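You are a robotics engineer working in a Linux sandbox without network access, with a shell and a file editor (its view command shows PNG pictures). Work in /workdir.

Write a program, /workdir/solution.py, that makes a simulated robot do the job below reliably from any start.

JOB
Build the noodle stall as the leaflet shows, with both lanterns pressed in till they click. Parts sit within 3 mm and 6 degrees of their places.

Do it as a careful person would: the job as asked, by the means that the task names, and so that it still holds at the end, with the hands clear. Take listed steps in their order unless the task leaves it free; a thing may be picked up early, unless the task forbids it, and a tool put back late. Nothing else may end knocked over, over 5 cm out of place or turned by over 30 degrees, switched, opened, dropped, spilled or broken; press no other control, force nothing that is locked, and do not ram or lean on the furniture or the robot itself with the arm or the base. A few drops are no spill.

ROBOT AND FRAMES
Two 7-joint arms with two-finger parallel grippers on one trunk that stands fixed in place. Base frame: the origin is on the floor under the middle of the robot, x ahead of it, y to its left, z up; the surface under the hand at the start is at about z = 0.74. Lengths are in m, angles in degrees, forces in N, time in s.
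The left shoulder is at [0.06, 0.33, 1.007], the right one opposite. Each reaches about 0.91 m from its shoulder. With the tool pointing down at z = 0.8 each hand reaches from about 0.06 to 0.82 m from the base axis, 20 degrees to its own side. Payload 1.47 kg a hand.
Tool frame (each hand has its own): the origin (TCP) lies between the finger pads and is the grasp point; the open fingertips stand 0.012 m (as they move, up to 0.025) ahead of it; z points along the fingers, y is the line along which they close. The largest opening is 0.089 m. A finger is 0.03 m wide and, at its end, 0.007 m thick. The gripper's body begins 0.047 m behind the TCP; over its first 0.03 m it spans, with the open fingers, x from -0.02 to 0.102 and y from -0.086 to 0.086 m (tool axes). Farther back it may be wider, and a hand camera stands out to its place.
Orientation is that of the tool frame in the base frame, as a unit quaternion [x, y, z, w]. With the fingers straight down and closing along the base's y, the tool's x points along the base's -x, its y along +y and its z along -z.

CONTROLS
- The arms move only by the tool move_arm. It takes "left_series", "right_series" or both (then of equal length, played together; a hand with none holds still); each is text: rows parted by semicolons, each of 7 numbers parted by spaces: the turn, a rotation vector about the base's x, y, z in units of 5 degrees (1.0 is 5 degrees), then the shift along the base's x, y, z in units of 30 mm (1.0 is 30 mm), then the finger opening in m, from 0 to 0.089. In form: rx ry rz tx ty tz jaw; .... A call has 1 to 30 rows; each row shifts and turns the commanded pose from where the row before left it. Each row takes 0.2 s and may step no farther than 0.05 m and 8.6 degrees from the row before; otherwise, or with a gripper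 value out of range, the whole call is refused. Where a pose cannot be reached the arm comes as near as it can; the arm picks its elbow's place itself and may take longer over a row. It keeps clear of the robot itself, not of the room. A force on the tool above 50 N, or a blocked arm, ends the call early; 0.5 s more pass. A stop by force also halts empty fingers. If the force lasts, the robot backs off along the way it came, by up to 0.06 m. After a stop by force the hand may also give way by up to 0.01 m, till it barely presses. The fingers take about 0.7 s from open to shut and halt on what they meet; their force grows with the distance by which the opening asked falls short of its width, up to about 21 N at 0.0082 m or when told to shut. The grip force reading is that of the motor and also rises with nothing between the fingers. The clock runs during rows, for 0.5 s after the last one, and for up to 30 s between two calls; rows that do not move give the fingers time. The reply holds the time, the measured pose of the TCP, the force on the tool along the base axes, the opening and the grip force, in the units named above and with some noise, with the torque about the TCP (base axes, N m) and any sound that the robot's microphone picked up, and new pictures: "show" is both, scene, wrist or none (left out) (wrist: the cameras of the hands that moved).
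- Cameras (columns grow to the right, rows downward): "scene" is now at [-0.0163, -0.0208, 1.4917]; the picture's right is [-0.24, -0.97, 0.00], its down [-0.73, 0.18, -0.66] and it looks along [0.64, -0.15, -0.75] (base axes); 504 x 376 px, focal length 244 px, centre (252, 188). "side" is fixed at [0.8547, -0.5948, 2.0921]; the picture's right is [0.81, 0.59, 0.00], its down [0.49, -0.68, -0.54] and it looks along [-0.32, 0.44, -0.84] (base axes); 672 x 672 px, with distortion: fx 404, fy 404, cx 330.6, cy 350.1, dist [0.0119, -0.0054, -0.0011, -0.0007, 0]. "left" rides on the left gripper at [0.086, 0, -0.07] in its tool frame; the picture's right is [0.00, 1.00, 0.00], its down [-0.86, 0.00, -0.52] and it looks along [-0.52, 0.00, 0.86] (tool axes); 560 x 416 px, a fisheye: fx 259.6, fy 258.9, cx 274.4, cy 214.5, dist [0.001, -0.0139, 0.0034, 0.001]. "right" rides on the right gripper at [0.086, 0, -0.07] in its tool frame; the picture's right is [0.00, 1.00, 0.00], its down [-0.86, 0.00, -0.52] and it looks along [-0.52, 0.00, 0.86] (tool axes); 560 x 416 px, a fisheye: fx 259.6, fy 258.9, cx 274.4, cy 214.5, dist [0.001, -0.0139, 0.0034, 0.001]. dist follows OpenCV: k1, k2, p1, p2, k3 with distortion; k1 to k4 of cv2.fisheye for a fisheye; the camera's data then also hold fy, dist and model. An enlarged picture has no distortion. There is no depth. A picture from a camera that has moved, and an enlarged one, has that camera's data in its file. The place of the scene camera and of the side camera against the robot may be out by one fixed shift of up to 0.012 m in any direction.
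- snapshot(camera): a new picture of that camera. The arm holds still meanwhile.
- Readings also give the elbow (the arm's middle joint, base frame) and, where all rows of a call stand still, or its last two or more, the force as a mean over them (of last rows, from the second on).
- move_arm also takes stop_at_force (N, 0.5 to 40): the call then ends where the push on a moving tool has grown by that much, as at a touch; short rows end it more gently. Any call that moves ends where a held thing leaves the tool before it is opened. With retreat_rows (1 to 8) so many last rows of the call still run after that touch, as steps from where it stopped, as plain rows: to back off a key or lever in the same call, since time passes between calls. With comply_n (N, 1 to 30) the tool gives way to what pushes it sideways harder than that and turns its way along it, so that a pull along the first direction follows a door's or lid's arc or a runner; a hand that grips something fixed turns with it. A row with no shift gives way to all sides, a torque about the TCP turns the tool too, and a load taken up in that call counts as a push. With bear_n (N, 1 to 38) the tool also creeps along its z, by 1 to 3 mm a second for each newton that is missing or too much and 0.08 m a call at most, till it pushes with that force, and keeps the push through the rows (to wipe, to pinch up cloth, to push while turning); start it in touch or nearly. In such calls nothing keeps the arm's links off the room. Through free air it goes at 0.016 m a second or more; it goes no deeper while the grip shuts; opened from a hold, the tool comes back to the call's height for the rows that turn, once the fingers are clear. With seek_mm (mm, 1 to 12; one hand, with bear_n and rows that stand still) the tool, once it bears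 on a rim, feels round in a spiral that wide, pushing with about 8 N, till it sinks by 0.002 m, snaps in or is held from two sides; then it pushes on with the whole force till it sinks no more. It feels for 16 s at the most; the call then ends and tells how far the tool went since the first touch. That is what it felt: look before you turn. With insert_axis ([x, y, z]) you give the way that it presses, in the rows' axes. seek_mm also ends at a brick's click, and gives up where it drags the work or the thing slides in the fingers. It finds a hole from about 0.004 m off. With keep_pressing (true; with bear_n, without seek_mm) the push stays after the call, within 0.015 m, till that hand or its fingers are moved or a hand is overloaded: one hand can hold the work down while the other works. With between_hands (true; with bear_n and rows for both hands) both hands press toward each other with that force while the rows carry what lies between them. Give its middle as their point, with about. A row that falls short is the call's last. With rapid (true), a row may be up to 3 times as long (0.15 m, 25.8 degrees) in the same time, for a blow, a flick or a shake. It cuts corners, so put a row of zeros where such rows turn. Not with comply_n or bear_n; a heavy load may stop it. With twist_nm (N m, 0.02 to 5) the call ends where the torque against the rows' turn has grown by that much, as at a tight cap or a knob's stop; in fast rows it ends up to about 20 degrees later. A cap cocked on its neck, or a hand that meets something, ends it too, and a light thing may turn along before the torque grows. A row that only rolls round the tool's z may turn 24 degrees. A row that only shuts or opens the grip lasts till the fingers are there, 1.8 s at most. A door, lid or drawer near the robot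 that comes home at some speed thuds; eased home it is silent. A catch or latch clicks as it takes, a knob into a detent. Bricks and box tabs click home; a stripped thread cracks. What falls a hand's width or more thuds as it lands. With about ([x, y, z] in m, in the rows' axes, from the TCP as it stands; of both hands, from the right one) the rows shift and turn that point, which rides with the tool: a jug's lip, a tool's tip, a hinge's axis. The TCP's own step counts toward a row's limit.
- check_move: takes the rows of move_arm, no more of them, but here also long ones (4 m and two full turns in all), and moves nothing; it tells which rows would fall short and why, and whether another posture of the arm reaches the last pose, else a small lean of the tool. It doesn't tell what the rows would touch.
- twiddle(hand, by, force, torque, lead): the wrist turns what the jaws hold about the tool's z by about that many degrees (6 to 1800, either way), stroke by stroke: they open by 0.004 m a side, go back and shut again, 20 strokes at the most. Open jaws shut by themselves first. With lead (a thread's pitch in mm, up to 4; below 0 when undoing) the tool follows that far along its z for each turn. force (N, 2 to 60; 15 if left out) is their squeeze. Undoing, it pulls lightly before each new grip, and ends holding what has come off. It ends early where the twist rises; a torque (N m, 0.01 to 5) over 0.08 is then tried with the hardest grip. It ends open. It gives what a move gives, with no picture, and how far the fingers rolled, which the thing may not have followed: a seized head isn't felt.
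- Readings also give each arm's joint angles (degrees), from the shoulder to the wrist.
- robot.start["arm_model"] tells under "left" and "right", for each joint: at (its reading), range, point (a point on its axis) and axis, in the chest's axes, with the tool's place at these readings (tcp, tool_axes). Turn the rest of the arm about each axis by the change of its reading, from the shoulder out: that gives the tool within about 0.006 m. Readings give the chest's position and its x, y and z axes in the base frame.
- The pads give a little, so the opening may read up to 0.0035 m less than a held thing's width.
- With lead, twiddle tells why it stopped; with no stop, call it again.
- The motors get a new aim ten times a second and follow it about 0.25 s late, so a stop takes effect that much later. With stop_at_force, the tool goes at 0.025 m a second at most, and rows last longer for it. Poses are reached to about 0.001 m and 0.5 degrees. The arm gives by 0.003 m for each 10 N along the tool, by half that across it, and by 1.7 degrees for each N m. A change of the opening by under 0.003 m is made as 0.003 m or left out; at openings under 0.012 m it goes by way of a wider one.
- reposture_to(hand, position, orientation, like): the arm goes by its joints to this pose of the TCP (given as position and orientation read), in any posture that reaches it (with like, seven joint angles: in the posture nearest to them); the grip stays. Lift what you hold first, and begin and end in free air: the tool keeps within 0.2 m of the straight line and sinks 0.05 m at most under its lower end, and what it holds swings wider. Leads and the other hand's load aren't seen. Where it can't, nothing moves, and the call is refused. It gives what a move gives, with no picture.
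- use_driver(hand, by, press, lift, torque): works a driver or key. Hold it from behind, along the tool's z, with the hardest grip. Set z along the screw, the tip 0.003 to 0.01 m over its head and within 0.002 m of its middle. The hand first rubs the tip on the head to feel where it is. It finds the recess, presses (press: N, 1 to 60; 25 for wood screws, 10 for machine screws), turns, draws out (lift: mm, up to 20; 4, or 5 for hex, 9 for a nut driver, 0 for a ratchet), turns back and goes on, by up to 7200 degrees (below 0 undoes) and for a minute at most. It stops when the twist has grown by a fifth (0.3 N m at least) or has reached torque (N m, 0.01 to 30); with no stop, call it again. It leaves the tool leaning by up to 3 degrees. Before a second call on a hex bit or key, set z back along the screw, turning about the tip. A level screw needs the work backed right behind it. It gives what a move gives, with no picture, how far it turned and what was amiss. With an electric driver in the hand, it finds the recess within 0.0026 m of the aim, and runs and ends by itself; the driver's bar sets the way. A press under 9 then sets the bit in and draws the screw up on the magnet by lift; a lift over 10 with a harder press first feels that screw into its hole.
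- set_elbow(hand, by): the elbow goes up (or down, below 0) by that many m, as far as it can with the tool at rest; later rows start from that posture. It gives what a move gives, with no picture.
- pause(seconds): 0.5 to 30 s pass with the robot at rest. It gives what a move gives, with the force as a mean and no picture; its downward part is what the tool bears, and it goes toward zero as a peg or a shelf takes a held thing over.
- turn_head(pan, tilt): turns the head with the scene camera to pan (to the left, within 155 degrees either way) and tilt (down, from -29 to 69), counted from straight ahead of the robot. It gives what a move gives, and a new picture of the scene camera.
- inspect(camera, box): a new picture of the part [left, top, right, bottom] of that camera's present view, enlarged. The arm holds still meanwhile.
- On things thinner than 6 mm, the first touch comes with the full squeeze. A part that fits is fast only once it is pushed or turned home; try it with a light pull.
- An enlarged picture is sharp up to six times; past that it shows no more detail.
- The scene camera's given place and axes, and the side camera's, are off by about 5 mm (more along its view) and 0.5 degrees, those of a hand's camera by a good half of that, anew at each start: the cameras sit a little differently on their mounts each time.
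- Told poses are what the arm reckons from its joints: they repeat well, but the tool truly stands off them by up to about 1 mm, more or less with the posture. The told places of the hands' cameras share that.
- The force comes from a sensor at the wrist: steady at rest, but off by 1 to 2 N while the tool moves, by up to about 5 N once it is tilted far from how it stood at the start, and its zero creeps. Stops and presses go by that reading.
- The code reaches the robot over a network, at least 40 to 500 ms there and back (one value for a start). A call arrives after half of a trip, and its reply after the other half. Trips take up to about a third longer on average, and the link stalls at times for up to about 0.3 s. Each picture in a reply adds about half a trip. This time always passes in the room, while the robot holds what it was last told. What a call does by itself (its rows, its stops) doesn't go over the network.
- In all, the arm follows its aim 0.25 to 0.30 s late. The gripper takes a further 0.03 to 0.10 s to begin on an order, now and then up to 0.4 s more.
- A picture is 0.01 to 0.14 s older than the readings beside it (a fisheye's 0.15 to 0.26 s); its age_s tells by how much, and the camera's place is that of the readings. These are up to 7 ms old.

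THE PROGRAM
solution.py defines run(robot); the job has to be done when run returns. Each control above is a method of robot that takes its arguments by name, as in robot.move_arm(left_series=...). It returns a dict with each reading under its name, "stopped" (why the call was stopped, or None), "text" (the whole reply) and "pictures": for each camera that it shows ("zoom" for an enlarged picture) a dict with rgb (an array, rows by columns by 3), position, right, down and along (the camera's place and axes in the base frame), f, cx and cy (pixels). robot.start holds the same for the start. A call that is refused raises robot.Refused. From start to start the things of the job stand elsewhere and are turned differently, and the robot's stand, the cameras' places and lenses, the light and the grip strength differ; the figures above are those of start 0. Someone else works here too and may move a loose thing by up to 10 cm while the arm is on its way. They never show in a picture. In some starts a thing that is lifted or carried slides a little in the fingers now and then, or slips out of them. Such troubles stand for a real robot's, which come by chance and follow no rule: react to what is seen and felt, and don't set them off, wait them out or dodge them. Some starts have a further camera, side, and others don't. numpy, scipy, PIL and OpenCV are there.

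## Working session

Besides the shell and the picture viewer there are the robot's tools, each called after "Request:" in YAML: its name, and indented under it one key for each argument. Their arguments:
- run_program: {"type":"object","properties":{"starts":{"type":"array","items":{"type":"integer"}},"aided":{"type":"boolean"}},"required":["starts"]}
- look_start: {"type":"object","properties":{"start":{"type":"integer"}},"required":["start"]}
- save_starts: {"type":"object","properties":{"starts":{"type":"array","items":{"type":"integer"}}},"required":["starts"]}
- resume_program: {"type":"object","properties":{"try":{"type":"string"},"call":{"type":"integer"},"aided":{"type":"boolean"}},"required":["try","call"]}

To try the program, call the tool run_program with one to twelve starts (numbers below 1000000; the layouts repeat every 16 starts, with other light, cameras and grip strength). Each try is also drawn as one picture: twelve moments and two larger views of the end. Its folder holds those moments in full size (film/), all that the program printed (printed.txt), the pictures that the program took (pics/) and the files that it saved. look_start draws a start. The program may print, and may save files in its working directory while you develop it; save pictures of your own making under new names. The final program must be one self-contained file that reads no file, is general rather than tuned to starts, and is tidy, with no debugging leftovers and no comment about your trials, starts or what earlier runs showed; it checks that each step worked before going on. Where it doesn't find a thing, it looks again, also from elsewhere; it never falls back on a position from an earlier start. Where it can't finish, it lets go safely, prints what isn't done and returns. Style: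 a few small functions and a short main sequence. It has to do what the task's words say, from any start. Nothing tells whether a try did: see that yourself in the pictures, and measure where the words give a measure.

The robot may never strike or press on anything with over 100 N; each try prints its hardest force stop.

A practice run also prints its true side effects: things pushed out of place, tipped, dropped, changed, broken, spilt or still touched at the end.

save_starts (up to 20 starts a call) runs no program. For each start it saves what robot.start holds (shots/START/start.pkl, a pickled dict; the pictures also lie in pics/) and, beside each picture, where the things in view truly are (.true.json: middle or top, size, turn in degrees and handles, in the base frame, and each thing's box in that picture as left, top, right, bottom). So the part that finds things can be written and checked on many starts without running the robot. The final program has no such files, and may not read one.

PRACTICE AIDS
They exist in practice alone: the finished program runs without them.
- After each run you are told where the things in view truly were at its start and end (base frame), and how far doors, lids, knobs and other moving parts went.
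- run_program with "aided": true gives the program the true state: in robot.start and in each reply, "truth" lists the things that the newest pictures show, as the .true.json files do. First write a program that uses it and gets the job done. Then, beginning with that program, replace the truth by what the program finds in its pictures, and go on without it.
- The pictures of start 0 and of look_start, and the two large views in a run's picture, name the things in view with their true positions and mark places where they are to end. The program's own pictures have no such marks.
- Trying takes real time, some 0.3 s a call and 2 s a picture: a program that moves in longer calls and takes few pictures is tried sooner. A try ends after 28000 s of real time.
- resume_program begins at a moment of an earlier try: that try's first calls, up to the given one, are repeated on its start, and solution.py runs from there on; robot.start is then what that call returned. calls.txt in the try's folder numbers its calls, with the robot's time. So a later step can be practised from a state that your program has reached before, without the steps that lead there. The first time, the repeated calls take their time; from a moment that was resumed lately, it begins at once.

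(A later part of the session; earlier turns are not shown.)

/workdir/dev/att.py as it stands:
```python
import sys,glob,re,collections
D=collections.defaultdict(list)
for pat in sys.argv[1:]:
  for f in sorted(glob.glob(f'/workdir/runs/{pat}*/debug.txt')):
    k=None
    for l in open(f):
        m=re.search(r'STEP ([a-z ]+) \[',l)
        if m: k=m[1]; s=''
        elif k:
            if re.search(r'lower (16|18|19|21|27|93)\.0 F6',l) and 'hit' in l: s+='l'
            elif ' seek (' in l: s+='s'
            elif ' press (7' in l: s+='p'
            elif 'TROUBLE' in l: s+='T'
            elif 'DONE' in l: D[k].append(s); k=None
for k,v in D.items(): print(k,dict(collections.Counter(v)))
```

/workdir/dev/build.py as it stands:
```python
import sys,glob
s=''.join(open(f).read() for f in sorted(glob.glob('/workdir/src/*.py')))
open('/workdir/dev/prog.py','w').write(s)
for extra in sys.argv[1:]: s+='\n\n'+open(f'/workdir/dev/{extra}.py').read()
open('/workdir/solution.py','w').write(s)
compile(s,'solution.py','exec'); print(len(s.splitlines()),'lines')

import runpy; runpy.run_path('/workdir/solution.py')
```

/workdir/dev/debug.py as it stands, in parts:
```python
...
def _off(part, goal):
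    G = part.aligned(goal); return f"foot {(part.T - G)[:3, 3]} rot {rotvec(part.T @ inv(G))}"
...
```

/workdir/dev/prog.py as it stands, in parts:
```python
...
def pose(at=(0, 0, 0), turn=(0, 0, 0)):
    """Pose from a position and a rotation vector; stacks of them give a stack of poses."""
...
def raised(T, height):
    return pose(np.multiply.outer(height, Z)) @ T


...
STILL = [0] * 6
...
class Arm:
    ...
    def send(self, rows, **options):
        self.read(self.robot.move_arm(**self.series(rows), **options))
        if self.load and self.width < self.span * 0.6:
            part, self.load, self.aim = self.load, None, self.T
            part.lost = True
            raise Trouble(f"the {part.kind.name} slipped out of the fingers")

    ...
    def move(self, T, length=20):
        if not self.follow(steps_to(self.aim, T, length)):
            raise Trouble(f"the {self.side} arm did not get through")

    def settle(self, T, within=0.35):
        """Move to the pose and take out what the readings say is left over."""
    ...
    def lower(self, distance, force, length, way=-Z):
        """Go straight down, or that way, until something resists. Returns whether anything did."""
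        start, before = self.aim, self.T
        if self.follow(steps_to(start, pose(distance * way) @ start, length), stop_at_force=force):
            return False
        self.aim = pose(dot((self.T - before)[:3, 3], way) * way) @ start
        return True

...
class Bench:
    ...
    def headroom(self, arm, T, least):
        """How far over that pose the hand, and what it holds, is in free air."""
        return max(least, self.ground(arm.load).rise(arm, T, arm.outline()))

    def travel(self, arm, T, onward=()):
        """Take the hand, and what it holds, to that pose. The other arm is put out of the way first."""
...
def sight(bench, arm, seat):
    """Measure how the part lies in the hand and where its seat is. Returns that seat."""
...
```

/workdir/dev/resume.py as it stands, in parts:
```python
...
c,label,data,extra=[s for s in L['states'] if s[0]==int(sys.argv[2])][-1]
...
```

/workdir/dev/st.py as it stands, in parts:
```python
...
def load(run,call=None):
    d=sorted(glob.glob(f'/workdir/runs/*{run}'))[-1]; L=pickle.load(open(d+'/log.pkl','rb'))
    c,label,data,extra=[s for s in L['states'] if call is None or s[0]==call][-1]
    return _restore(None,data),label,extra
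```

```bash
cd /workdir/runs/032_start48; sed -n '252,297p;354,424p' debug.txt | cut -c1-200
```

```text
[1238|715] STEP counter plank [-48.   0.  40.] tilt 0.0 yaw -0.0
[1250|718]       off by [-1.08 -2.29 -0.26] [-141.8, 82.2, 130.2, 132.2, -37.3, 101.3, 126.2]
[1252|719]     !  | left hand out of reach, approached as far as the arm can: row 1
[1252|719]       elbow moved tool [0.1 0.4 0.5] [-141.8, 82.2, 130.2, 132.2, -37.3, 101.3, 126.2] [-172.2, 51.2, 135.2, 135.0, -13.4, 84.5, 96.9]
[1257|720]       untwist left [-172.   51.  135.  135.  -13.   84.   97.] [-12. -40. -33. 135.  -0.  82.  83.]
[1264|722]       off by [-1.02 -1.25 -2.41] [6.7, 10.0, 18.3, 130.8, -16.5, 45.2, 127.4]
[1273|728]     shut right 35.9 [-210.   -12.5   12.1] tilt 9.7 yaw -90.1 roll 132 f [-1.   0.2  1.2]
[1280|731]       joints right [  9.  28.  13.  87. -16.  70. 116.]
[1280|734]     corrected left [ 1.82  2.4  -0.35] [0.   0.   0.08]
[1280|735]   fit#268 counter plank [213, 214, 215, 216] 0.94 moved [ 0.6 -0.8  0.4] [-0.1  0.4  0.1]
[1280|735]   sight foot [ 0.54 -0.49 99.56] rot [-0.16  0.29  0.37] | seat [0. 0. 0.]
[1296|741]     lower 93.0 F6: went 33.4 hit True f [-1.3  0.6  1.7] [-48.2   0.4  96.1] tilt 0.1 yaw -0.1
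[1303|743]       relax from f [-1.4  0.9  3.3] went [-0.5  1.   0.1] [0. 0. 0.]
[1305|744]     lower 59.9 F6: went 0.5 hit True f [-1.2  0.7  2. ] [-48.2   1.   95.4] tilt 0.2 yaw -0.1
[1313|746]       relax from f [-1.2  1.   3.4] went [-0.3  0.7  0.4] [ 0.08  0.08 -0.01]
[1315|747]     lower 59.6 F6: went 0.6 hit True f [-1.2  0.6  2.1] [-48.2   1.1  95. ] tilt 0.2 yaw -0.1
[1320|751]       relax from f [-1.4  0.7  6.1] went [-1.8  0.4  0.2] [-0.08  0.57 -0.05]
[1320|751]     press (7,) went [-1.5  0.6 -0.3] f [-1.1  0.8  1.8] [-49.7   1.7  94.6] tilt 0.3 yaw -0.1
[1324|756]   fit#273 counter plank [217, 218, 219, 220] 0.48 moved [-0.2 -0.9 -2.7] [-6.4 -1.1 -1.6]
[1324|756]   fit#274 counter plank [217, 218, 219, 220] 0.95 moved [-0.1  1.4 -0.6] [-6.6  0.9  1.5]
[1324|756]   sight foot [-1.1   0.76 89.29] rot [-13.17  -0.24  -0.23] | seat [0. 0. 0.]
[1339|762]     lower 93.0 F6: went 30.8 hit True f [-1.7  0.2  3.3] [-48.   -0.1  98.7] tilt 0.6 yaw 0.4
[1347|764]       relax from f [-1.5  0.   3.3] went [-0.2 -0.3  0. ] [-0.  0. -0.]
[1349|765]     lower 62.8 F6: went 0.1 hit True f [-1.7 -0.3  2.8] [-47.9   0.8  98.8] tilt 0.6 yaw 0.4
[1356|767]       relax from f [-1.6 -0.3  3.3] went [-0.2 -0.1  0. ] [-0.08  0.08  0.  ]
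[1359|768]     lower 63.1 F6: went 0.8 hit True f [-1.6 -0.6  2.4] [-47.4   0.3  98.5] tilt 0.6 yaw 0.3
[1364|772]       relax from f [-1.8 -0.5  6.4] went [-1.4 -1.6  0.1] [ 0.16  0.65 -0.06]
[1364|772]     press (7,) went [-1.3 -1.4 -0.3] f [-1.8 -0.4  0.9] [-48.8  -1.   98.3] tilt 0.8 yaw 0.3
[1368|777]   fit#278 counter plank [221, 222, 223, 224] 0.44 moved [-0.2 -0.5  4.1] [ 8.3 -0.5 -1.1]
[1368|777]   fit#279 counter plank [221, 222, 223, 224] 0.90 moved [ 0.1 -0.6 -0.2] [5.4 0.4 1.2]
[1368|777]   sight foot [-0.72 -0.63 96.54] rot [14.55 -0.07  0.28] | seat [0. 0. 0.]
[1384|783]     lower 93.0 F6: went 38.6 hit True f [-1.5  0.6  1.2] [-47.8   1.1  90.8] tilt 0.4 yaw -0.2
[1394|785]     lower 53.8 F6: went 9.6 hit True f [-1.5  1.3  1.8] [-48.1   1.3  80.3] tilt 0.3 yaw 0.0
[1403|787]     lower 40.7 F6: went 3.6 hit True f [-1.6  1.2  2.8] [-47.7   1.4  73.3] tilt 0.7 yaw 0.2
[1409|791]       relax from f [-1.4  1.8  5.7] went [-1.2  0.5 -0.3] [0.09 0.09 0.07]
[1409|791]     press (7,) went [-0.8  0.1 -0.6] f [-1.4  0.7  2. ] [-48.7   1.6  72.8] tilt 0.9 yaw 0.4
[1414|796]   fit#283 counter plank [225, 226, 227, 228] 0.32 moved [-1.2 -1.3  3.4] [-1.9  1.2 -1.2]
[1414|796]   fit#284 counter plank [225, 226, 227, 228] 0.32 moved [-0.9  0.2  1.7] [-0.4  0.5  0.9]
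[1414|796]   fit#285 counter plank [227, 228] 0.44 moved [ 0.1 -2.5 -3.9] [-17.5  -0.7   1.9]
[1414|796]   fit#286 counter plank [225, 226, 227, 228] 0.94 moved [ 0.   2.2 -0.6] [-6.9  0.1 -1.8]
[1414|796]   sight foot [-0.52 -0.25 88.73] rot [-23.69  -0.08   0.41] | seat [0. 0. 0.]
[1440|802]     lower 93.0 F6: went 82.0 hit True f [-2.1 -0.1  2.7] [-46.4   0.8  46.8] tilt 0.2 yaw -0.1
[1447|804]       relax from f [-2.1 -0.3  3.3] went [-0.2  0.4  0.3] [-0.08  0.1  -0.15]
[1450|805]     lower 10.4 F6: went 6.9 hit False f [-3.2 -0.7  6.9] [-46.9   0.2  39.6] tilt 0.3 yaw 0.0
[1450|809]   sight foot [ 1.01  0.33 -0.1 ] rot [ 0.14  0.23 -0.05] | seat [0. 0. 0.]
[1458|817]   DONE counter plank foot [ 0.83  0.42 -0.07] rot [ 0.05  0.1  -0.2 ]
[1686|951] STEP gable beam [ -0.  80. 112.] tilt 0.0 yaw 90.0
[1701|955]   fit#352 gable beam [278] 0.93 moved [-0.2 -0.9 -0.2] [ 0.3 -0.  -0.2]
[1702|956]       off by [ 0.34 -0.87 -1.6 ] [-16.2, 20.1, 9.9, 115.0, 8.9, 42.1, -74.1]
[1709|960]     shut right 14.0 [ -80.7 -209.1   29. ] tilt 10.6 yaw 60.2 roll -75 f [-2.3  0.5  1.3]
[1718|963]       joints right [19. 32.  6. 79. -9. 60. 28.]
[1718|967]   fit#357 gable beam [279, 280, 281, 282] 0.86 moved [-0.2  0.3  0.7] [-0.1  0.   0.1]
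[1718|967]   sight foot [-1.31  0.14 27.57] rot [-0.17 -0.26  0.06] | seat [0. 0. 0.]
[1730|972]     lower 21.0 F6: went 16.8 hit True f [-2.1  0.8  2. ] [  0.9  79.9 111.9] tilt 1.1 yaw -89.9
[1730|976]   sight foot [ 0.59 -0.11 -0.49] rot [ 0.4  -1.19  0.1 ] | seat [0. 0. 0.]
[1737|984]   fit#367 gable beam [287, 288, 289, 290] 0.45 moved [-0.7  0.4 -0.8] [-0.7  0.5 -0.9]
[1746|987]   find#23 gable beam 291 [  3.4  81.  108.2] tilt 4.6 yaw -91.1
[1756|989]       off by [-2.13  1.13 -2.38] [-23.4, -37.5, -24.9, 137.5, 5.5, 76.7, 91.0]
[1774|995]   fit#368 gable beam [292] 0.42 moved [0.4 2.2 0.4] [ 0.5 -0.1  1.2]
[1774|995]   fit#369 gable beam [292] 0.41 moved [ 0.1  0.  -0.1] [0.1 0.1 0.1]
[1774|995]   fit#370 gable beam [292] 0.52 moved [ 1.7  3.2 -2. ] [0.9 2.5 2.5]
[1774|995]   fit#371 gable beam [292] 0.47 moved [-0.6  0.  -0.9] [-0.   0.9  0. ]
[1786|998]   find#24 gable beam 293 [  3.6  82.6 105.3] tilt 4.5 yaw -91.0
[1795|1001]   fit#372 gable beam [294] 0.41 moved [-0.3 -1.3 -0.9] [ 1.  -0.5 -0.1]
[1795|1001]   fit#373 gable beam [294] 0.61 moved [-1.3  0.5 -1.6] [1.3 0.7 0.9]
[1795|1001]   fit#374 gable beam [294] 0.61 moved [-1.7 -0.8 -2.6] [2.2 0.2 0.7]
[1795|1001]   fit#375 gable beam [294] 0.59 moved [ 0.2 -0.1 -0.3] [ 0.1 -0.  -0. ]
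[1803|1006]     shut left 14.0 [ -8.3  82.2 148. ] tilt 34.1 yaw 178.7 roll 119 f [0.8 0.6 0.3]
[1808|1009]       joints left [  36.   37.    4.   76.  -29.   46. -126.]
[1808|1011]     corrected left [-1.22 -2.69  0.23] [-0.02  0.01 -0.03]
[1808|1013]   fit#379 gable beam [295, 296, 297, 298] 0.46 moved [-0.5  0.7 -0.4] [2.5 0.2 1.6]
[1808|1013]   fit#380 gable beam [295, 296, 297, 298] 0.60 moved [-0.   0.2  0.4] [ 0.1 -1.   0.2]
[1808|1013]   fit#381 gable beam [297, 298] 0.34 moved [-9.4 -0.  -0.1] [ 0.1 -2.4 -0.4]
[1808|1013]   fit#382 gable beam [295, 296, 297, 298] 0.42 moved [0.6 0.  0.3] [0.2 0.2 1.3]
[1808|1013]   fit#383 gable beam [297, 298] 0.34 moved [-17.1  -0.  -15.3] [ -1. -12.   0.]
[1808|1013]   fit#384 gable beam [295, 296, 297, 298] 0.43 moved [-1.1  0.7  2.4] [ 2.1 -2.8  1.8]
[1808|1013]   sight foot [-2.75 -0.68 27.27] rot [ 2.65 -0.59  1.68] | seat [0. 0. 0.]
[1814|1016]       off by [-1.78  0.24 -0.14] [32.8, 36.7, 5.3, 79.6, -26.9, 40.5, -128.1]
[1818|1018]     lower 21.0 F6: went 0.2 hit True f [0.6 0.7 1.3] [  0.2  79.3 128.6] tilt 0.0 yaw -89.9
[1825|1020]       relax from f [0.2 0.6 3.6] went [-0.4  1.5  0. ] [ 0.14  0.36 -0.09]
[1827|1021]     lower 20.5 F6: went -0.1 hit True f [0.7 0.8 1.4] [ -0.2  79.6 128.5] tilt 0.1 yaw -89.9
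[1835|1023]       relax from f [0.2 0.9 3.2] went [-0.1  1.4  0.1] [0.08 0.11 0.14]
[1837|1024]     lower 20.5 F6: went -0.1 hit True f [1.1 1.2 1.7] [ -0.4  79.7 128.5] tilt 0.2 yaw -89.8
[1844|1029]       relax from f [-0.3  0.8  6.8] went [-1.9   2.    0.41] [ 0.27  1.08 -0.08]
[1844|1029]     press (7,) went [-2.    1.4  -0.39] f [0.7 1.  1.1] [ -2.6  81.1 128.1] tilt 0.3 yaw -90.0
[1845|1034]   fit#388 gable beam [299, 300, 301, 302] 0.49 moved [ 0.3 -0.4  0.7] [-0.2 -0.5 -0.2]
[1845|1034]   fit#389 gable beam [299, 300, 301, 302] 0.51 moved [ 0.1 -0.  -0.3] [ 0.   0.2 -0. ]
[1845|1034]   fit#390 gable beam [301, 302] 0.77 moved [-15.4   0.3  -3.2] [ -3.9 -11.4   0.3]
[1845|1034]   fit#391 gable beam [299, 300, 301, 302] 0.83 moved [-2.2 -1.2 -0.4] [ 1.9 -1.4 -1.2]
[1845|1034]   fit#392 gable beam [301, 302] 0.28 moved [-19.8   0.3  -1.6] [ -1.1 -10.9   3. ]
[1845|1034]   fit#393 gable beam [299, 300, 301, 302] 0.73 moved [ 2.  -0.6 -1.8] [ 1.1 -1.9 -2.9]
[1845|1034]   sight foot [-13.27  -1.01  16.66] rot [ -2.25 -12.56  -1.06] | seat [0. 0. 0.]
[1849|1035]       off by [ 1.01 -0.45  5.78] [30.9, 53.4, 10.3, 45.5, -18.9, 68.0, -139.1]
[1850|1036]       off by [-0.19 -1.66  5.68] [30.9, 53.6, 10.5, 45.2, -18.7, 68.2, -139.3]
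[1851|1037]       off by [0.81 0.05 5.58] [30.7, 53.9, 10.5, 44.6, -18.6, 68.5, -139.6]
[1852|1038]       off by [-0.09 -1.25  3.08] [31.0, 53.7, 10.4, 45.3, -19.0, 68.1, -139.3]
[1856|1039]     lower 21.0 F6: went 10.5 hit True f [0.6 0.7 1.5] [  2.3  77.9 121.3] tilt 1.2 yaw -90.1
[1867|1044]       relax from f [0.3 0.6 3.1] went [ 4.6  -1.48 -1.81] [-0.57 -1.39 -0.08]
[1870|1045]     lower 11.3 F6: went 1.2 hit True f [0.5 0.9 0.2] [ 10.6  74.3 117.3] tilt 3.6 yaw -90.2
[1881|1050]       relax from f [-0.7  0.8  2.4] went [ 3.9  -0.47 -7.4 ] [-0.57 -0.83 -0.09]
[1887|1051]     lower -28.8 F6: went -16.2 hit True f [ 0.8  0.6 -0.3] [12.9 75.5 94.6] tilt 3.5 yaw -90.2
[1887|1053]     corrected left [1.82 0.09 0.33] [ 0.04 -0.04 -0.02]
[1887|1055]   fit#397 gable beam [303, 304, 305, 306] 0.50 moved [-0.3  0.1 -1.5] [ 1.3 -5.4  0.5]
[1887|1055]   fit#398 gable beam [303, 304, 305, 306] 0.63 moved [-2.3  0.3  2.3] [ 0.3 -7.6  0.6]
[1887|1055]   fit#399 gable beam [305, 306] 0.87 moved [-6.7  0.3  1.6] [ -0.5 -15.8   0.6]
[1887|1055]   fit#400 gable beam [303, 304, 305, 306] 0.76 moved [ 2.5 -0.   0.6] [ 0.8 -0.1  0.2]
[1887|1055]   fit#401 gable beam [305, 306] 0.51 moved [-10.6   0.3   0.5] [ -1.3 -15.8   0.3]
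[1887|1055]   fit#402 gable beam [303, 304, 305, 306] 0.52 moved [ 1.3 -0.1  0.4] [ 0.8 -0.5 -0.5]
[1887|1055]   sight foot [ 19.73  -3.93 -12.93] rot [ -0.51 -19.35   0.28] | seat [0. 0. 0.]
[1893|1060]   fit#408 gable beam [309, 310] 0.88 moved [-3.6  0.1 -0.2] [-1.2  0.2 -0.2]
[1893|1060]   fit#409 gable beam [307, 308, 309, 310] 0.61 moved [ 1.2 -0.2  0.7] [ 0.5 -0.2 -0.1]
[1893|1060]   fit#410 gable beam [309, 310] 0.88 moved [-3.6  0.1 -0.2] [-1.2  0.2 -0.2]
[1893|1060]   fit#411 gable beam [307, 308, 309, 310] 0.61 moved [ 1.2 -0.2  0.7] [ 0.5 -0.2 -0.1]
[1893|1060]   sight foot [21.1  -4.95 22.09] rot [ -1.42 -19.67  -0.02] | seat [0. 0. 0.]
[1896|1061]     !  | left hand out of reach, approached as far as the arm can: row 2 (row 2: the arm is stretched; short by 0.002 m and 4.0 degrees)
[1896|1061]     follow failed left want [ 20.6  81.  168. ] tilt 0.3 yaw 179.8 at [ 24.1  78.9 174.8] tilt 14.3 yaw -180.0 [33.1, 66.6, 8.7, 21.6, -15.4, 79.9, -143.6] [ 0.4  0.7 -0.1]
[1896|1061]   TROUBLE the left arm did not get through
```

```bash
cd /workdir/dev; cat fits.py | head -40; python3 fits.py 032_start48 2 367v
```

```text
# fits.py RUN cols i j k ...: overlays of the last view of these fits (append v for all views, z for a crop on the part)
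from rep import *
r=Run(sys.argv[1]); ims=[]
for a in sys.argv[3:]:
    f,t,views,others=r.fit(int(re.sub(r'\D','',a))); t.T=f['T']
    for v in (views if 'v' in a else views[-1:]):
        im=overlay(P,v,[t]+[o for o in others if o.kind is BASE and 'b' in a],others+[t],f"{a} {f['kind']} {f['r']:.2f}",gamma=0.6)
        ims.append(im)
sheet(ims,int(sys.argv[2]),sc=float(__import__('os').environ.get('SC',1)))
```

View /workdir/v.png

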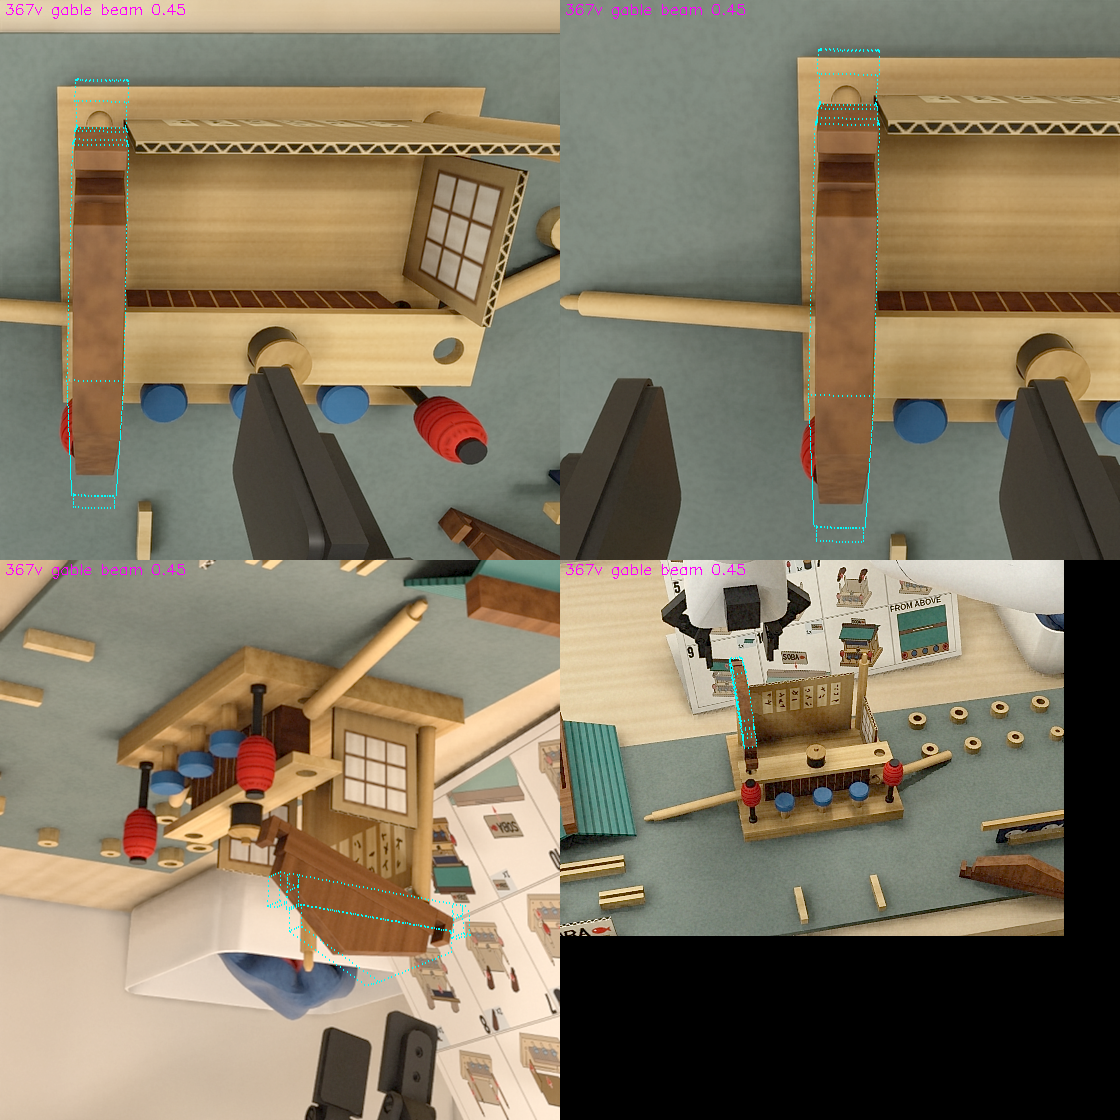

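```bash
cd /workdir/dev; python3 att.py 02 03 2>&1 | tail -30 | cut -c1-250; for r in ../runs/02[0-9]_* ../runs/03*; do [ -f $r/debug.txt ] && awk -v r=$(basename $r) '/STEP counter plank/{p=1} /STEP pot/{p=0} p&&/shut|lower|sight/{print r, $0}' $r/debug.txt | head -4 | cut -c1-170; done | grep -v 032_start48 | head -70
```

```text
roof {'lp': 2, 'Tlplpl': 1, 'l': 9, 'lplplpl': 1, 'Tl': 1}
sign {'lplplplp': 1, 'TTl': 1, 'lp': 3, 'l': 7, 'lplpslplpslplpsTl': 1}
counter block {'l': 18, 'lp': 1, 'Tl': 2}
stool {'l': 50, 'lp': 5, 'Tl': 4, 'll': 2}
menu wall {'l': 12, 'lps': 6, 'lplpl': 1, 'lpsl': 1, 'lp': 1}
window wall {'lpsll': 1, 'lps': 2, 'l': 27, 'Tlplps': 1, 'lplplplplp': 1, 'lplplplplplpTlp': 1, 'Tl': 1, 'lp': 5}
post {'l': 78, 'lpsl': 1}
counter plank {'lplplplplpTlplpl': 1, 'l': 14, 'lpl': 1, 'lplplpl': 1}
pot {'l': 17, 'll': 1}
lantern {'l': 22, 'll': 1, 'TTl': 1, 'lplpTll': 1, 'lps': 2, 'Tl': 1}
gable beam {'l': 23, 'lplpslplpslplpsTlplp': 1, 'lplp': 1, 'lpl': 1}
curtain {'l': 12}
023_start16 [788|555]     shut right 36.1 [-208.9  -14.8   13.1] tilt 0.6 yaw -89.4 roll 114 f [-1.  -0.6  0.4]
023_start16 [794|562]   sight foot [ 0.72 -1.62 97.98] rot [ 0.1  -0.53  0.63] | seat [-0.47  1.54  0.51]
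023_start16 [802|564]     lower 93.0 F6: went 17.1 hit True f [-0.3  0.2  1.6] [-48.4   1.3 112.2] tilt 0.3 yaw -0.0
023_start16 [809|573]   sight foot [-0.11 -0.64 91.47] rot [ 0.17 -0.15  0.24] | seat [-0.65  1.77  0.47]
023_start17 [848|480]     shut right 35.8 [-209.4    8.2   12.4] tilt 9.8 yaw -90.1 roll 150 f [0.5 1.1 0.6]
023_start17 [856|487]   sight foot [ 1.65  0.11 99.58] rot [-0.21 -0.07  0.19] | seat [ 0.24 -0.15  0.17]
023_start17 [886|495]     lower 93.0 F6: went 88.8 hit True f [0.7 0.8 1.2] [-47.5   0.4  40. ] tilt 0.1 yaw 0.1
023_start17 [886|499]   sight foot [ 0.57  0.27 -0.13] rot [-0.   -0.3   0.02] | seat [ 0.31 -0.23  0.21]
023_start19 [782|525]     shut right 36.0 [-208.7   -0.4   11.7] tilt 9.8 yaw 91.1 roll -61 f [0.  0.1 0. ]
023_start19 [788|532]   sight foot [-0.75  2.92 99.35] rot [0.02 0.14 0.11] | seat [0.19 0.36 0.23]
023_start19 [816|540]     lower 93.0 F6: went 88.2 hit True f [-0.1  0.2  0.3] [-47.2   0.4  40.3] tilt 0.3 yaw -0.0
023_start19 [816|544]   sight foot [0.4  0.04 0.03] rot [-0.06 -0.41 -0.12] | seat [0.02 0.47 0.18]
024_start20 [874|558]     shut right 36.0 [-209.6    6.7   11.5] tilt 10.0 yaw -90.1 roll 132 f [ 0.1 -0.1  0. ]
024_start20 [880|565]   sight foot [ 0.07  0.44 35.47] rot [0.53 0.14 0.09] | seat [0. 0. 0.]
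024_start20 [891|568]     lower 29.0 F6: went 29.3 hit False f [ 0.  -0.3 -0.3] [-48.1   0.5  98.9] tilt 0.3 yaw 0.1
024_start20 [891|572]   sight foot [-0.24  0.32 -5.22] rot [-0.01 -0.18  0.13] | seat [0. 0. 0.]
024_start21 [2879|933]     shut left 36.0 [-209.7    4.6   14.2] tilt 0.2 yaw -90.1 roll 5 f [-0.5  0.7  0.6]
024_start21 [2886|940]   sight foot [ 0.88  1.13 34.54] rot [ 0.27 -0.54 -0.01] | seat [0. 0. 0.]
024_start21 [2899|943]     lower 29.0 F6: went 30.4 hit False f [-0.7  1.   0.6] [-48.3   1.   98.2] tilt 0.3 yaw -0.0
024_start21 [2899|947]   sight foot [-0.03  0.66 -5.45] rot [-0.03  0.39 -0.08] | seat [0. 0. 0.]
024_start22 [855|474]     shut right 36.0 [-210.3    7.6   11.3] tilt 10.1 yaw -90.1 roll 138 f [-0.6 -0.6  1.2]
024_start22 [862|481]   sight foot [ 0.12  0.02 35.13] rot [0.69 0.23 0.16] | seat [0. 0. 0.]
024_start22 [875|486]     lower 29.0 F6: went 17.2 hit True f [-0.6 -0.9  2.1] [-46.9   0.7 112.2] tilt 0.1 yaw 0.2
024_start22 [878|492]   sight foot [-0.51  1.13  2.98] rot [ 4.02 -0.33  0.1 ] | seat [0. 0. 0.]
025_start18 [1124|669]     shut right 36.0 [-210.5    6.5   12.3] tilt 10.0 yaw -89.4 roll 143 f [0.1 0.4 0.3]
025_start18 [1131|676]   sight foot [ 0.95  1.31 99.57] rot [ 0.72  0.12 -0.22] | seat [0. 0. 0.]
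025_start18 [1158|683]     lower 93.0 F6: went 89.2 hit True f [-0.4  0.1  0.5] [-47.6   0.3  39.8] tilt 0.3 yaw -0.1
025_start18 [1158|687]   sight foot [ 0.4   0.04 -0.18] rot [ 0.07 -0.17 -0.06] | seat [0. 0. 0.]
025_start21 [936|482]     shut left 36.0 [-211.     7.7   13.3] tilt 10.2 yaw -89.6 roll 13 f [-0.6 -0.3  0.4]
025_start21 [944|489]   sight foot [ 1.31  0.56 98.94] rot [ 0.01 -0.29  0.05] | seat [0. 0. 0.]
025_start21 [958|494]     lower 93.0 F6: went 18.4 hit True f [ 0.1 -0.1  0.4] [-48.4  -1.  111. ] tilt 0.2 yaw -0.1
025_start21 [968|497]     lower 75.4 F6: went 0.0 hit True f [-0.4 -0.1  0.8] [-47.7  -0.4 111.4] tilt 0.2 yaw -0.1
026_start24 [686|481]     shut right 36.0 [-209.9   26.6   11.7] tilt 10.0 yaw 90.0 roll -33 f [ 0.  -0.9 -0.1]
026_start24 [692|488]   sight foot [ -0.1    0.55 100.02] rot [-0.24  0.6  -0.11] | seat [0. 0. 0.]
026_start24 [716|493]     lower 93.0 F6: went 89.4 hit True f [-0.3 -0.7  0.4] [-47.8   0.2  39.8] tilt 0.2 yaw -0.0
026_start24 [716|497]   sight foot [0.31 0.52 0.14] rot [-0.25 -0.58 -0.2 ] | seat [0. 0. 0.]
026_start25 [830|506]     shut right 36.0 [-209.     9.3   15.8] tilt 9.9 yaw -90.0 roll 142 f [-0.9  0.6 -0.4]
026_start25 [837|513]   sight foot [ 0.91  0.17 99.74] rot [ 0.42 -0.39 -0.08] | seat [0. 0. 0.]
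026_start25 [866|520]     lower 93.0 F6: went 89.5 hit True f [-1.6  0.5  0.2] [-48.    0.7  39.6] tilt 0.1 yaw -0.1
026_start25 [866|524]   sight foot [-0.    0.31 -0.1 ] rot [ 0.03  0.19 -0.14] | seat [0. 0. 0.]
026_start26 [1004|530]     shut left 36.0 [-210.4   10.9   13.1] tilt 10.2 yaw -89.9 roll 11 f [-1.1 -0.5 -0.5]
026_start26 [1012|537]   sight foot [ 0.16 -1.43 99.87] rot [-0.33  0.4  -0.21] | seat [0. 0. 0.]
026_start26 [1045|545]     lower 93.0 F6: went 90.7 hit False f [-1.2 -0.7  3.7] [-48.2  -0.6  38.2] tilt 0.3 yaw -0.2
026_start26 [1045|549]   sight foot [-0.05 -1.13  0.05] rot [-0.05  0.21 -0.07] | seat [0. 0. 0.]
026_start27 [812|506]     shut right 36.0 [-209.5    8.8   14.1] tilt 10.5 yaw -90.1 roll 132 f [-0.4  0.   0.1]
026_start27 [819|513]   sight foot [-0.2   0.34 98.2 ] rot [ 0.26  0.08 -0.15] | seat [0. 0. 0.]
026_start27 [847|521]     lower 93.0 F6: went 89.2 hit True f [-0.2 -0.1  0.7] [-47.4   0.1  40.2] tilt 0.3 yaw -0.3
026_start27 [847|525]   sight foot [ 0.26 -0.2  -0.08] rot [ 0.06  0.17 -0.29] | seat [0. 0. 0.]
031_start44 [660|478]     shut right 36.0 [-210.9    9.5   15.7] tilt 9.9 yaw -90.2 roll 137 f [ 0.7 -0.1  0.4]
031_start44 [667|485]   sight foot [ 0.88  0.84 99.15] rot [ 0.08 -0.3   0.14] | seat [0. 0. 0.]
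031_start44 [691|491]     lower 93.0 F6: went 88.8 hit True f [0.7 0.  0.7] [-47.9   0.3  40.1] tilt 0.1 yaw 0.2
031_start44 [691|495]   sight foot [ 0.21  0.38 -0.07] rot [ 0.11 -0.06  0.07] | seat [0. 0. 0.]
031_start45 [799|485]     shut right 36.0 [-210.9    8.9   14. ] tilt 10.2 yaw -90.1 roll 133 f [-0.5  1.   0.3]
031_start45 [806|492]   sight foot [ 0.77 -0.5  98.96] rot [ 0.12  0.31 -0.12] | seat [0. 0. 0.]
031_start45 [833|498]     lower 93.0 F6: went 89.4 hit True f [-0.2  0.8  0.8] [-46.8   0.3  40.1] tilt 0.2 yaw 0.0
031_start45 [833|502]   sight foot [0.96 0.81 0.03] rot [ 0.15 -0.44 -0.05] | seat [0. 0. 0.]
031_start46 [902|522]     shut right 36.0 [-209.8   27.9   11.2] tilt 10.4 yaw 89.8 roll -28 f [1.3 0.2 0.2]
031_start46 [910|529]   sight foot [-0.01 -0.15 98.44] rot [-0.35  1.21 -0.05] | seat [0. 0. 0.]
031_start46 [939|537]     lower 93.0 F6: went 89.2 hit True f [ 1.5 -0.3  0.7] [-47.6  -0.   39.6] tilt 0.2 yaw -0.1
031_start46 [939|541]   sight foot [ 0.32 -0.4  -0.02] rot [-0.16 -0.   -0.14] | seat [0. 0. 0.]
031_start47 [851|498]     shut right 36.1 [-210.5    9.5   14.7] tilt 9.9 yaw -90.0 roll 143 f [ 0.8 -0.3 -0.2]
031_start47 [858|505]   sight foot [-0.28 -0.36 99.13] rot [ 0.59  0.13 -0.01] | seat [0. 0. 0.]
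031_start47 [886|512]     lower 93.0 F6: went 88.6 hit True f [ 0.6 -0.2  1. ] [-47.4  -0.3  40.5] tilt 0.1 yaw -0.0
031_start47 [886|516]   sight foot [ 0.37 -0.43  0.07] rot [-0.06 -0.1  -0.07] | seat [0. 0. 0.]
032_start49 [832|513]     shut right 36.1 [-210.1   27.9   12.5] tilt 10.1 yaw 89.9 roll -27 f [-0.7  0.1 -0.4]
032_start49 [839|520]   sight foot [-0.37 -0.62 98.6 ] rot [ 0.03 -0.29 -0.14] | seat [0. 0. 0.]
032_start49 [867|528]     lower 93.0 F6: went 88.6 hit True f [-0.9 -0.3  0.7] [-48.    0.1  40.3] tilt 0.3 yaw -0.1
032_start49 [867|532]   sight foot [0.19 0.13 0.01] rot [-0.15  0.14 -0.13] | seat [0. 0. 0.]
032_start50 [965|518]     shut right 36.1 [-210.6   10.    15. ] tilt 10.7 yaw -89.8 roll 147 f [-0.8 -0.7  0.1]
032_start50 [973|525]   sight foot [-1.24 -0.18 99.38] rot [-0.08 -0.07 -0.02] | seat [0. 0. 0.]
```

```bash
cd /workdir/dev; cat resume.py; ls; sed -n '728,745p' ../runs/032_start48/calls.txt | cut -c1-200
```

```text
# usage: resume.py RUN CALL [script]: builds solution.py to go on from the state marked at that call
import sys,glob,pickle,base64,subprocess
d=sorted(glob.glob(f'/workdir/runs/*{sys.argv[1]}'))[-1]; L=pickle.load(open(d+'/log.pkl','rb'))
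c,label,data,extra=[s for s in L['states'] if s[0]==int(sys.argv[2])][-1]
body=open(f'/workdir/dev/{sys.argv[3]}.py').read() if len(sys.argv)>3 else '''
def _go(b, label, extra):
    if label == 'insert':
        part = b.busy.load; goal = min((b.base.T @ g for k, g in STEPS if k is part.kind), key=lambda g: norm(g[:3, 3] - extra[0][:3, 3])); insert(b, b.busy, Thing(part.kind, extra[0]).aligned(goal)); let_go(b, b.busy); part.goal = goal
    build(b)
'''
open('/workdir/dev/_r.py','w').write(body+f"\ndef _resumed(robot):\n    _go(_restore(robot, base64.b64decode({base64.b64encode(data)!r})), {label!r}, pickle.loads(base64.b64decode({base64.b64encode(pickle.dumps(extra))!r})))\n")
subprocess.run(['python3','/workdir/dev/build.py','debug','_r'],check=True); print(d.split('/')[-1],c,label)
_d.py
_r.py
att.py
base5.pkl
build.py
cache
debug.py
drop.py
dropper.py
droprun.py
e1.py
e2.py
e3.py
e4.py
e5.py
e6.py
ed.py
end.py
explib.py
fits.py
goon.py
lg.py
m1.py
m2.py
m3.py
m4.py
m5.py
m6.py
m7.py
m8.py
meas.py
mk.py
mock.py
mont.py
o1.txt
o2.txt
p.py
par.py
prog.py
ps.py
rep.py
resume.py
rf.py
show.py
src_ctx7
st.py
sv.py
t1.py
t10.py
t11.py
t12.py
t13.py
t14.py
t15.py
t16.py
t17.py
t2.py
t20.py
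t21.py
t22.py
t23.py
t24.py
t25.py
t26.py
t27.py
t28.py
t29.py
t3.py
t30.py
t31.py
t32.py
t33.py
t34.py
t4.py
t40.py
t41.py
t42.py
t43.py
t44.py
t45.py
t46.py
t47.py
t48.py
t49.py
t5.py
t6.py
t7.py
t8.py
t9.py
x.py
x1.py
x2.py
728 1272.8 s move_arm
729 1275.1 s move_arm
730 1276.3 s check_move
731 1279.8 s move_arm
732 1279.9 s inspect
733 1280.2 s inspect
734 1280.6 s inspect
735 1281.0 s inspect
736 1282.7 s move_arm
737 1283.8 s move_arm
738 1285.0 s move_arm
739 1286.1 s move_arm
740 1292.8 s move_arm
741 1295.6 s move_arm
742 1301.9 s move_arm
743 1303.0 s move_arm
744 1305.1 s move_arm
745 1311.5 s move_arm
```

```bash
cd /workdir/dev; cat > x3.py <<'EOF'
def _go(b, label, extra):
    arm = b.busy; part = arm.load; seat = extra[0]
    T = seat @ inv(arm.hold)
    b.travel(arm, raised(T, b.headroom(arm, T, 99)), [T])
    def rd(tag): print(f"{tag:10s} h {arm.T[2,3]-T[2,3]:.2f} f {arm.force} tq {np.array(arm.reply[arm.side+'_wrist_torque'])*1000} {(arm.stopped or '')[:0]}{bool(arm.stopped)}")
    for aside, yaw, stop in (((0, 0), 0, 6), ((0.8, 0), 0.6, 6), ((0.8, 0), -0.6, 1.5), ((-0.8, 0), 0.6, 1), ((1.5, 0), 0, 6), ((0, 0.8), 0, 1.5), ((0, -0.8), 0, 1.5), ((0, 0), 0, 1)):
        S = sight(b, arm, seat); print('---', aside, yaw, stop, _off(part, S))
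        T = S @ pose((*aside, 0), yaw * Z) @ inv(arm.hold)
        arm.settle(raised(T, 77)); rd('over')
        arm.lower(8, stop, 1); rd('down')
        arm.send([STILL] * 3); rd('still')
        arm.move(raised(arm.aim, T[2, 3] + 80 - arm.T[2, 3]), 3); rd('up')
EOF
python3 - <<'EOF'
import pickle
L=pickle.load(open('/workdir/runs/032_start48/log.pkl','rb')); print([(s[0],s[1]) for s in L['states'] if 700<s[0]<1000])
EOF
python3 resume.py 032_start48 729 x3
```

```text
[(715, 'step'), (729, 'insert'), (817, 'step'), (828, 'insert'), (848, 'step'), (856, 'insert'), (887, 'step'), (920, 'insert'), (951, 'step'), (961, 'insert')]
1921 lines
032_start48 729 insert
```

Request:
resume_program:
  try: "032_start48"
  call: 729

```text
start 48: the program ran to its end; ended at 1360 s after 81 calls; force stops 0; side effects: stall plank is still touched; picture: runs/033_start48/film.png
truly, at the start (base frame, m): stall post middle [0.73, -0.322, 0.817], turned -90.0 degrees; stall post middle [0.73, -0.382, 0.817], turned -90.0 degrees; stall post middle [0.73, -0.442, 0.817], turned -90.0 degrees; stall post middle [0.73, -0.502, 0.817], turned -90.0 degrees; peg stool middle [0.672, -0.404, 0.77], turned -91.0 degrees; peg stool middle [0.778, -0.344, 0.761], turned -42.0 degrees; peg stool middle [0.553, -0.587, 0.761], turned -111.0 degrees; menu wall middle [0.56, 0.143, 0.803], turned -90.0 degrees; window wall middle [0.512, 0.193, 0.788], turned -90.0 degrees; window wall middle [0.512, 0.093, 0.788], turned -90.0 degrees; counter block middle [0.541, -0.13, 0.775], turned 89.0 degrees; counter plank middle [0.465, -0.152, 0.762], turned -90.0 degrees; noodle pot middle [0.417, -0.136, 0.755], turned 30.0 degrees; gable beam middle [0.596, -0.364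, 0.774], turned 151.0 degrees; gable beam middle [0.448, -0.363, 0.774], turned -26.0 degrees; shop curtain middle [0.512, -0.427, 0.77], turned -90.0 degrees
truly, at the end (base frame, m): stall post middle [0.628, -0.237, 0.823], turned -81.0 degrees; stall post middle [0.723, -0.077, 0.823], turned -75.0 degrees; stall post middle [0.723, -0.236, 0.823], turned -60.0 degrees; stall post middle [0.627, -0.076, 0.823], turned -59.0 degrees; peg stool middle [0.588, -0.11, 0.776], turned -75.0 degrees; peg stool middle [0.588, -0.202, 0.776], turned -174.0 degrees; peg stool middle [0.588, -0.157, 0.776], turned -69.0 degrees; menu wall middle [0.723, -0.157, 0.809], turned -90.0 degrees; window wall middle [0.68, -0.077, 0.794], turned -180.0 degrees; window wall middle [0.68, -0.237, 0.794], turned -180.0 degrees; counter block middle [0.627, -0.156, 0.781], turned 90.0 degrees; counter plank middle [0.627, -0.156, 0.891], turned -90.0 degrees; noodle pot middle [0.417, -0.136, 0.755], turned 30.0 degrees; gable beam middle [0.596, -0.364, 0.774], turned 151.0 degrees; gable beam middle [0.448, -0.363, 0.774], turned -26.0 degrees; shop curtain middle [0.512, -0.427, 0.77], turned -90.0 degrees
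40. -150.   40.] False
still      h 68.76 f [-1.   0.5  0.8] tq [ -50. -140.   40.] False
up         h 80.26 f [-1.3  0.2  0.7] tq [ -10. -180.   30.] False
--- (0.8, 0) 0.6 6 foot [ 0.69  0.26 79.96] rot [ 0.04 -0.04 -0.22]
over       h 76.85 f [-1.4  0.3  0.8] tq [ -20. -200.   40.] False
down       h 71.55 f [-1.4  0.5  5. ] tq [ -20. -130.   40.] False
still      h 71.55 f [-1.5  0.4  5.1] tq [ -20. -150.   30.] False
up         h 77.15 f [-1.2  0.6  0.4] tq [ -80. -180.   30.] False
--- (0.8, 0) -0.6 1.5 foot [ 1.2  -0.77 77.43] rot [ 0.08 -0.05  0.31]
over       h 77.11 f [-1.2  0.4  0.8] tq [ -30. -160.   30.] False
down       h 71.81 f [-1.2  0.4  1.5] tq [  20. -170.   40.] True
still      h 71.81 f [-1.2  0.4  1.4] tq [  20. -170.   40.] False
up         h 80.21 f [-1.3  0.4  0.8] tq [ -30. -190.   30.] False
--- (-0.8, 0) 0.6 1 foot [ 0.55  0.54 80.21] rot [ 0.03 -0.08 -0.71]
over       h 77.80 f [-1.3  0.3  0.9] tq [ -20. -170.   40.] False
down       h 71.70 f [-1.3  0.4  1.5] tq [  20. -180.   40.] True
still      h 71.70 f [-1.   0.5  1.1] tq [ -10. -150.   30.] False
up         h 80.30 f [-1.2  0.6  0.8] tq [ -50. -160.   30.] False
--- (1.5, 0) 0 6 foot [-1.07  0.04 80.34] rot [0.16 0.29 0.54]
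over       h 76.69 f [-1.2  0.4  0.9] tq [ -30. -160.   30.] False
down       h 71.89 f [-1.5  0.5  5.6] tq [ -10. -150.   30.] False
still      h 71.89 f [-1.4  0.5  5.5] tq [ -10. -140.   40.] False
up         h 77.19 f [-1.4  0.4  0.7] tq [ -40. -200.   40.] False
--- (0, 0.8) 0 1.5 foot [ 1.1   0.25 77.17] rot [-0.   -0.14  0.03]
over       h 76.87 f [-1.5  0.4  0.9] tq [ -20. -220.   40.] False
down       h 71.77 f [-1.7  0.2  1.7] tq [  40. -240.   40.] True
still      h 71.87 f [-1.5  0.4  1.5] tq [  10. -210.   40.] False
up         h 80.17 f [-1.4  0.4  1.1] tq [ -40. -190.   30.] False
--- (0, -0.8) 0 1.5 foot [-0.31  1.17 79.9 ] rot [-0.01 -0.16  0.03]
over       h 76.80 f [-1.5  0.5  0.8] tq [ -60. -200.   40.] False
down       h 71.60 f [-1.4  0.5  1.9] tq [  30. -190.   40.] True
still      h 71.60 f [-1.5  0.6  1.8] tq [  20. -200.   40.] False
up         h 80.10 f [-1.2  0.4  1. ] tq [ -30. -170.   30.] False
--- (0, 0) 0 1 foot [ 0.52 -1.58 80.24] rot [-0.05 -0.07  0.08]
over       h 76.95 f [-1.6  0.2  1.1] tq [ -10. -230.   50.] False
down       h 71.55 f [-1.3  0.1  1.7] tq [  70. -200.   30.] True
still      h 71.55 f [-1.4  0.   1.6] tq [  60. -190.   30.] False
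up         h 79.95 f [-1.4  0.2  1. ] tq [   0. -210.   30.] False
```

```bash
cd /workdir/dev; for r in ../runs/02[3-9]_* ../runs/03[0-2]*; do [ -f $r/debug.txt ] && awk -v r=$(basename $r) '/STEP gable/{p=1} /STEP curtain/{p=0} p&&/lower 2[01]|lower 1[0-9].. F6/{print r, $0}' $r/debug.txt | head -5 | cut -c1-150; done | grep -v 032_start48 | awk '{print $1,$4,$7,$9,$11,$12,$13,$14,$15,$16,$17,$18,$19}' | head -50
```

```text
023_start19 21.0 16.3 True [ 0.3 -0.1 0.9] [ 0.8 80.6 112.5] tilt
023_start19 21.0 17.5 True [0.3 0.2 0.4] [ 1.1 -79.8 112. ] tilt
024_start20 21.0 16.8 True [ 0.1 -0.4 1.5] [ 0.7 80. 112. ]
024_start20 21.0 16.8 True [ 0.3 -0.3 1.3] [ 1. -79.5 112.2] tilt
024_start22 21.0 6.5 True [-0.4 -2.1 0.9] [ 0.2 80.2 122.2] tilt 0.1
024_start22 21.0 4.8 True [-0.2 -2.1 1.7] [ -0.2 81.1 124.2] tilt 0.6
024_start22 21.0 6.5 True [-0.4 -2.2 2. ] [ -0.7 80.9 122.4] tilt
024_start22 21.0 4.6 True [-0.5 -2.4 2.2] [ 1.2 80.3 123.9] tilt 0.2
024_start22 21.0 6.4 True [-0.3 -2.2 1.2] [ 0.7 80.2 123. ] tilt
025_start18 21.0 16.3 True [-0.5 -0.2 0.7] [ 0.2 80.3 112. ] tilt
025_start18 21.0 18.4 True [0. 0.1 0.7] [ 0.7 -79. 111.6] tilt 0.2
026_start24 21.0 5.4 True [-0.2 -0.9 -0.2] [ -0.2 80.3 123.2] tilt 0.3
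026_start24 15.3 2.0 True [-0.1 -0.7 -0.9] [ -0.6 80.8 121.3] tilt 0.4
026_start24 21.0 16.6 True [ 0. -0.8 0.1] [ 0.6 -79.9 112.4] tilt
026_start25 21.0 18.2 True [-1.4 0.4 -0.6] [ 1.4 81.3 111.4] tilt 0.4
026_start25 21.0 17.8 True [-1.3 0.8 -0.5] [ 0.3 -79.3 111.6] tilt 0.1
026_start26 21.0 16.3 True [-0.5 -1.2 1.6] [ 0.5 80.4 112.2] tilt 0.0
026_start26 21.0 16.6 True [-0.8 -1.3 2.6] [ 0.8 -79.9 112.5] tilt 0.2
026_start27 21.0 16.2 True [0.1 0.2 1.2] [ 0.5 80. 112.3] tilt 0.3
026_start27 21.0 17.0 True [-0.2 0.1 0.7] [ 0.7 -80.5 112. ] tilt
031_start44 21.0 16.1 True [ 0.9 -0.1 1. ] [ 0.4 80.5 112.2]
031_start44 21.0 17.0 True [ 1. -0.1 0.7] [ 0.8 -79.5 111.9] tilt
031_start45 21.0 4.9 True [0. 0.8 0.7] [ -0.1 80.6 123.8] tilt 0.4
031_start45 15.8 0.5 True [-0.1 0.7 1.5] [ 0.4 81.6 123.3] tilt 0.3
031_start45 15.4 0.5 True [0.1 0.8 0.5] [ 0.3 81.2 122.9] tilt 0.3
031_start45 21.0 17.9 True [0. 1. 0.9] [ 0.3 81.1 112.2] tilt 0.4
031_start45 21.0 15.7 True [-0.1 1. 0.7] [ -0. -80.2 112.2] tilt 0.3
031_start46 21.0 17.0 True [0.6 0.4 1.2] [ 1. 80.5 112.4] tilt 0.3
031_start46 21.0 17.7 True [-0.2 0.3 0.7] [ 0.2 -81. 112.3] tilt 0.1
031_start47 21.0 16.6 True [ 0.7 -0.6 1.6] [ 1.4 81. 112.2] tilt
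031_start47 21.0 17.0 True [ 0.5 -0.6 1.1] [ 0.8 -79.4 112. ]
032_start51 21.0 16.6 True [-0.1 0. 1.6] [ 0.6 80.7 112.3] tilt 0.2
032_start51 21.0 5.7 True [-0.1 0.2 1.4] [ 0.5 -80.7 123.6] tilt 0.0
032_start51 15.6 2.7 True [-0.2 0.3 0.3] [ 0.5 -80.9 120.9] tilt 0.3
```

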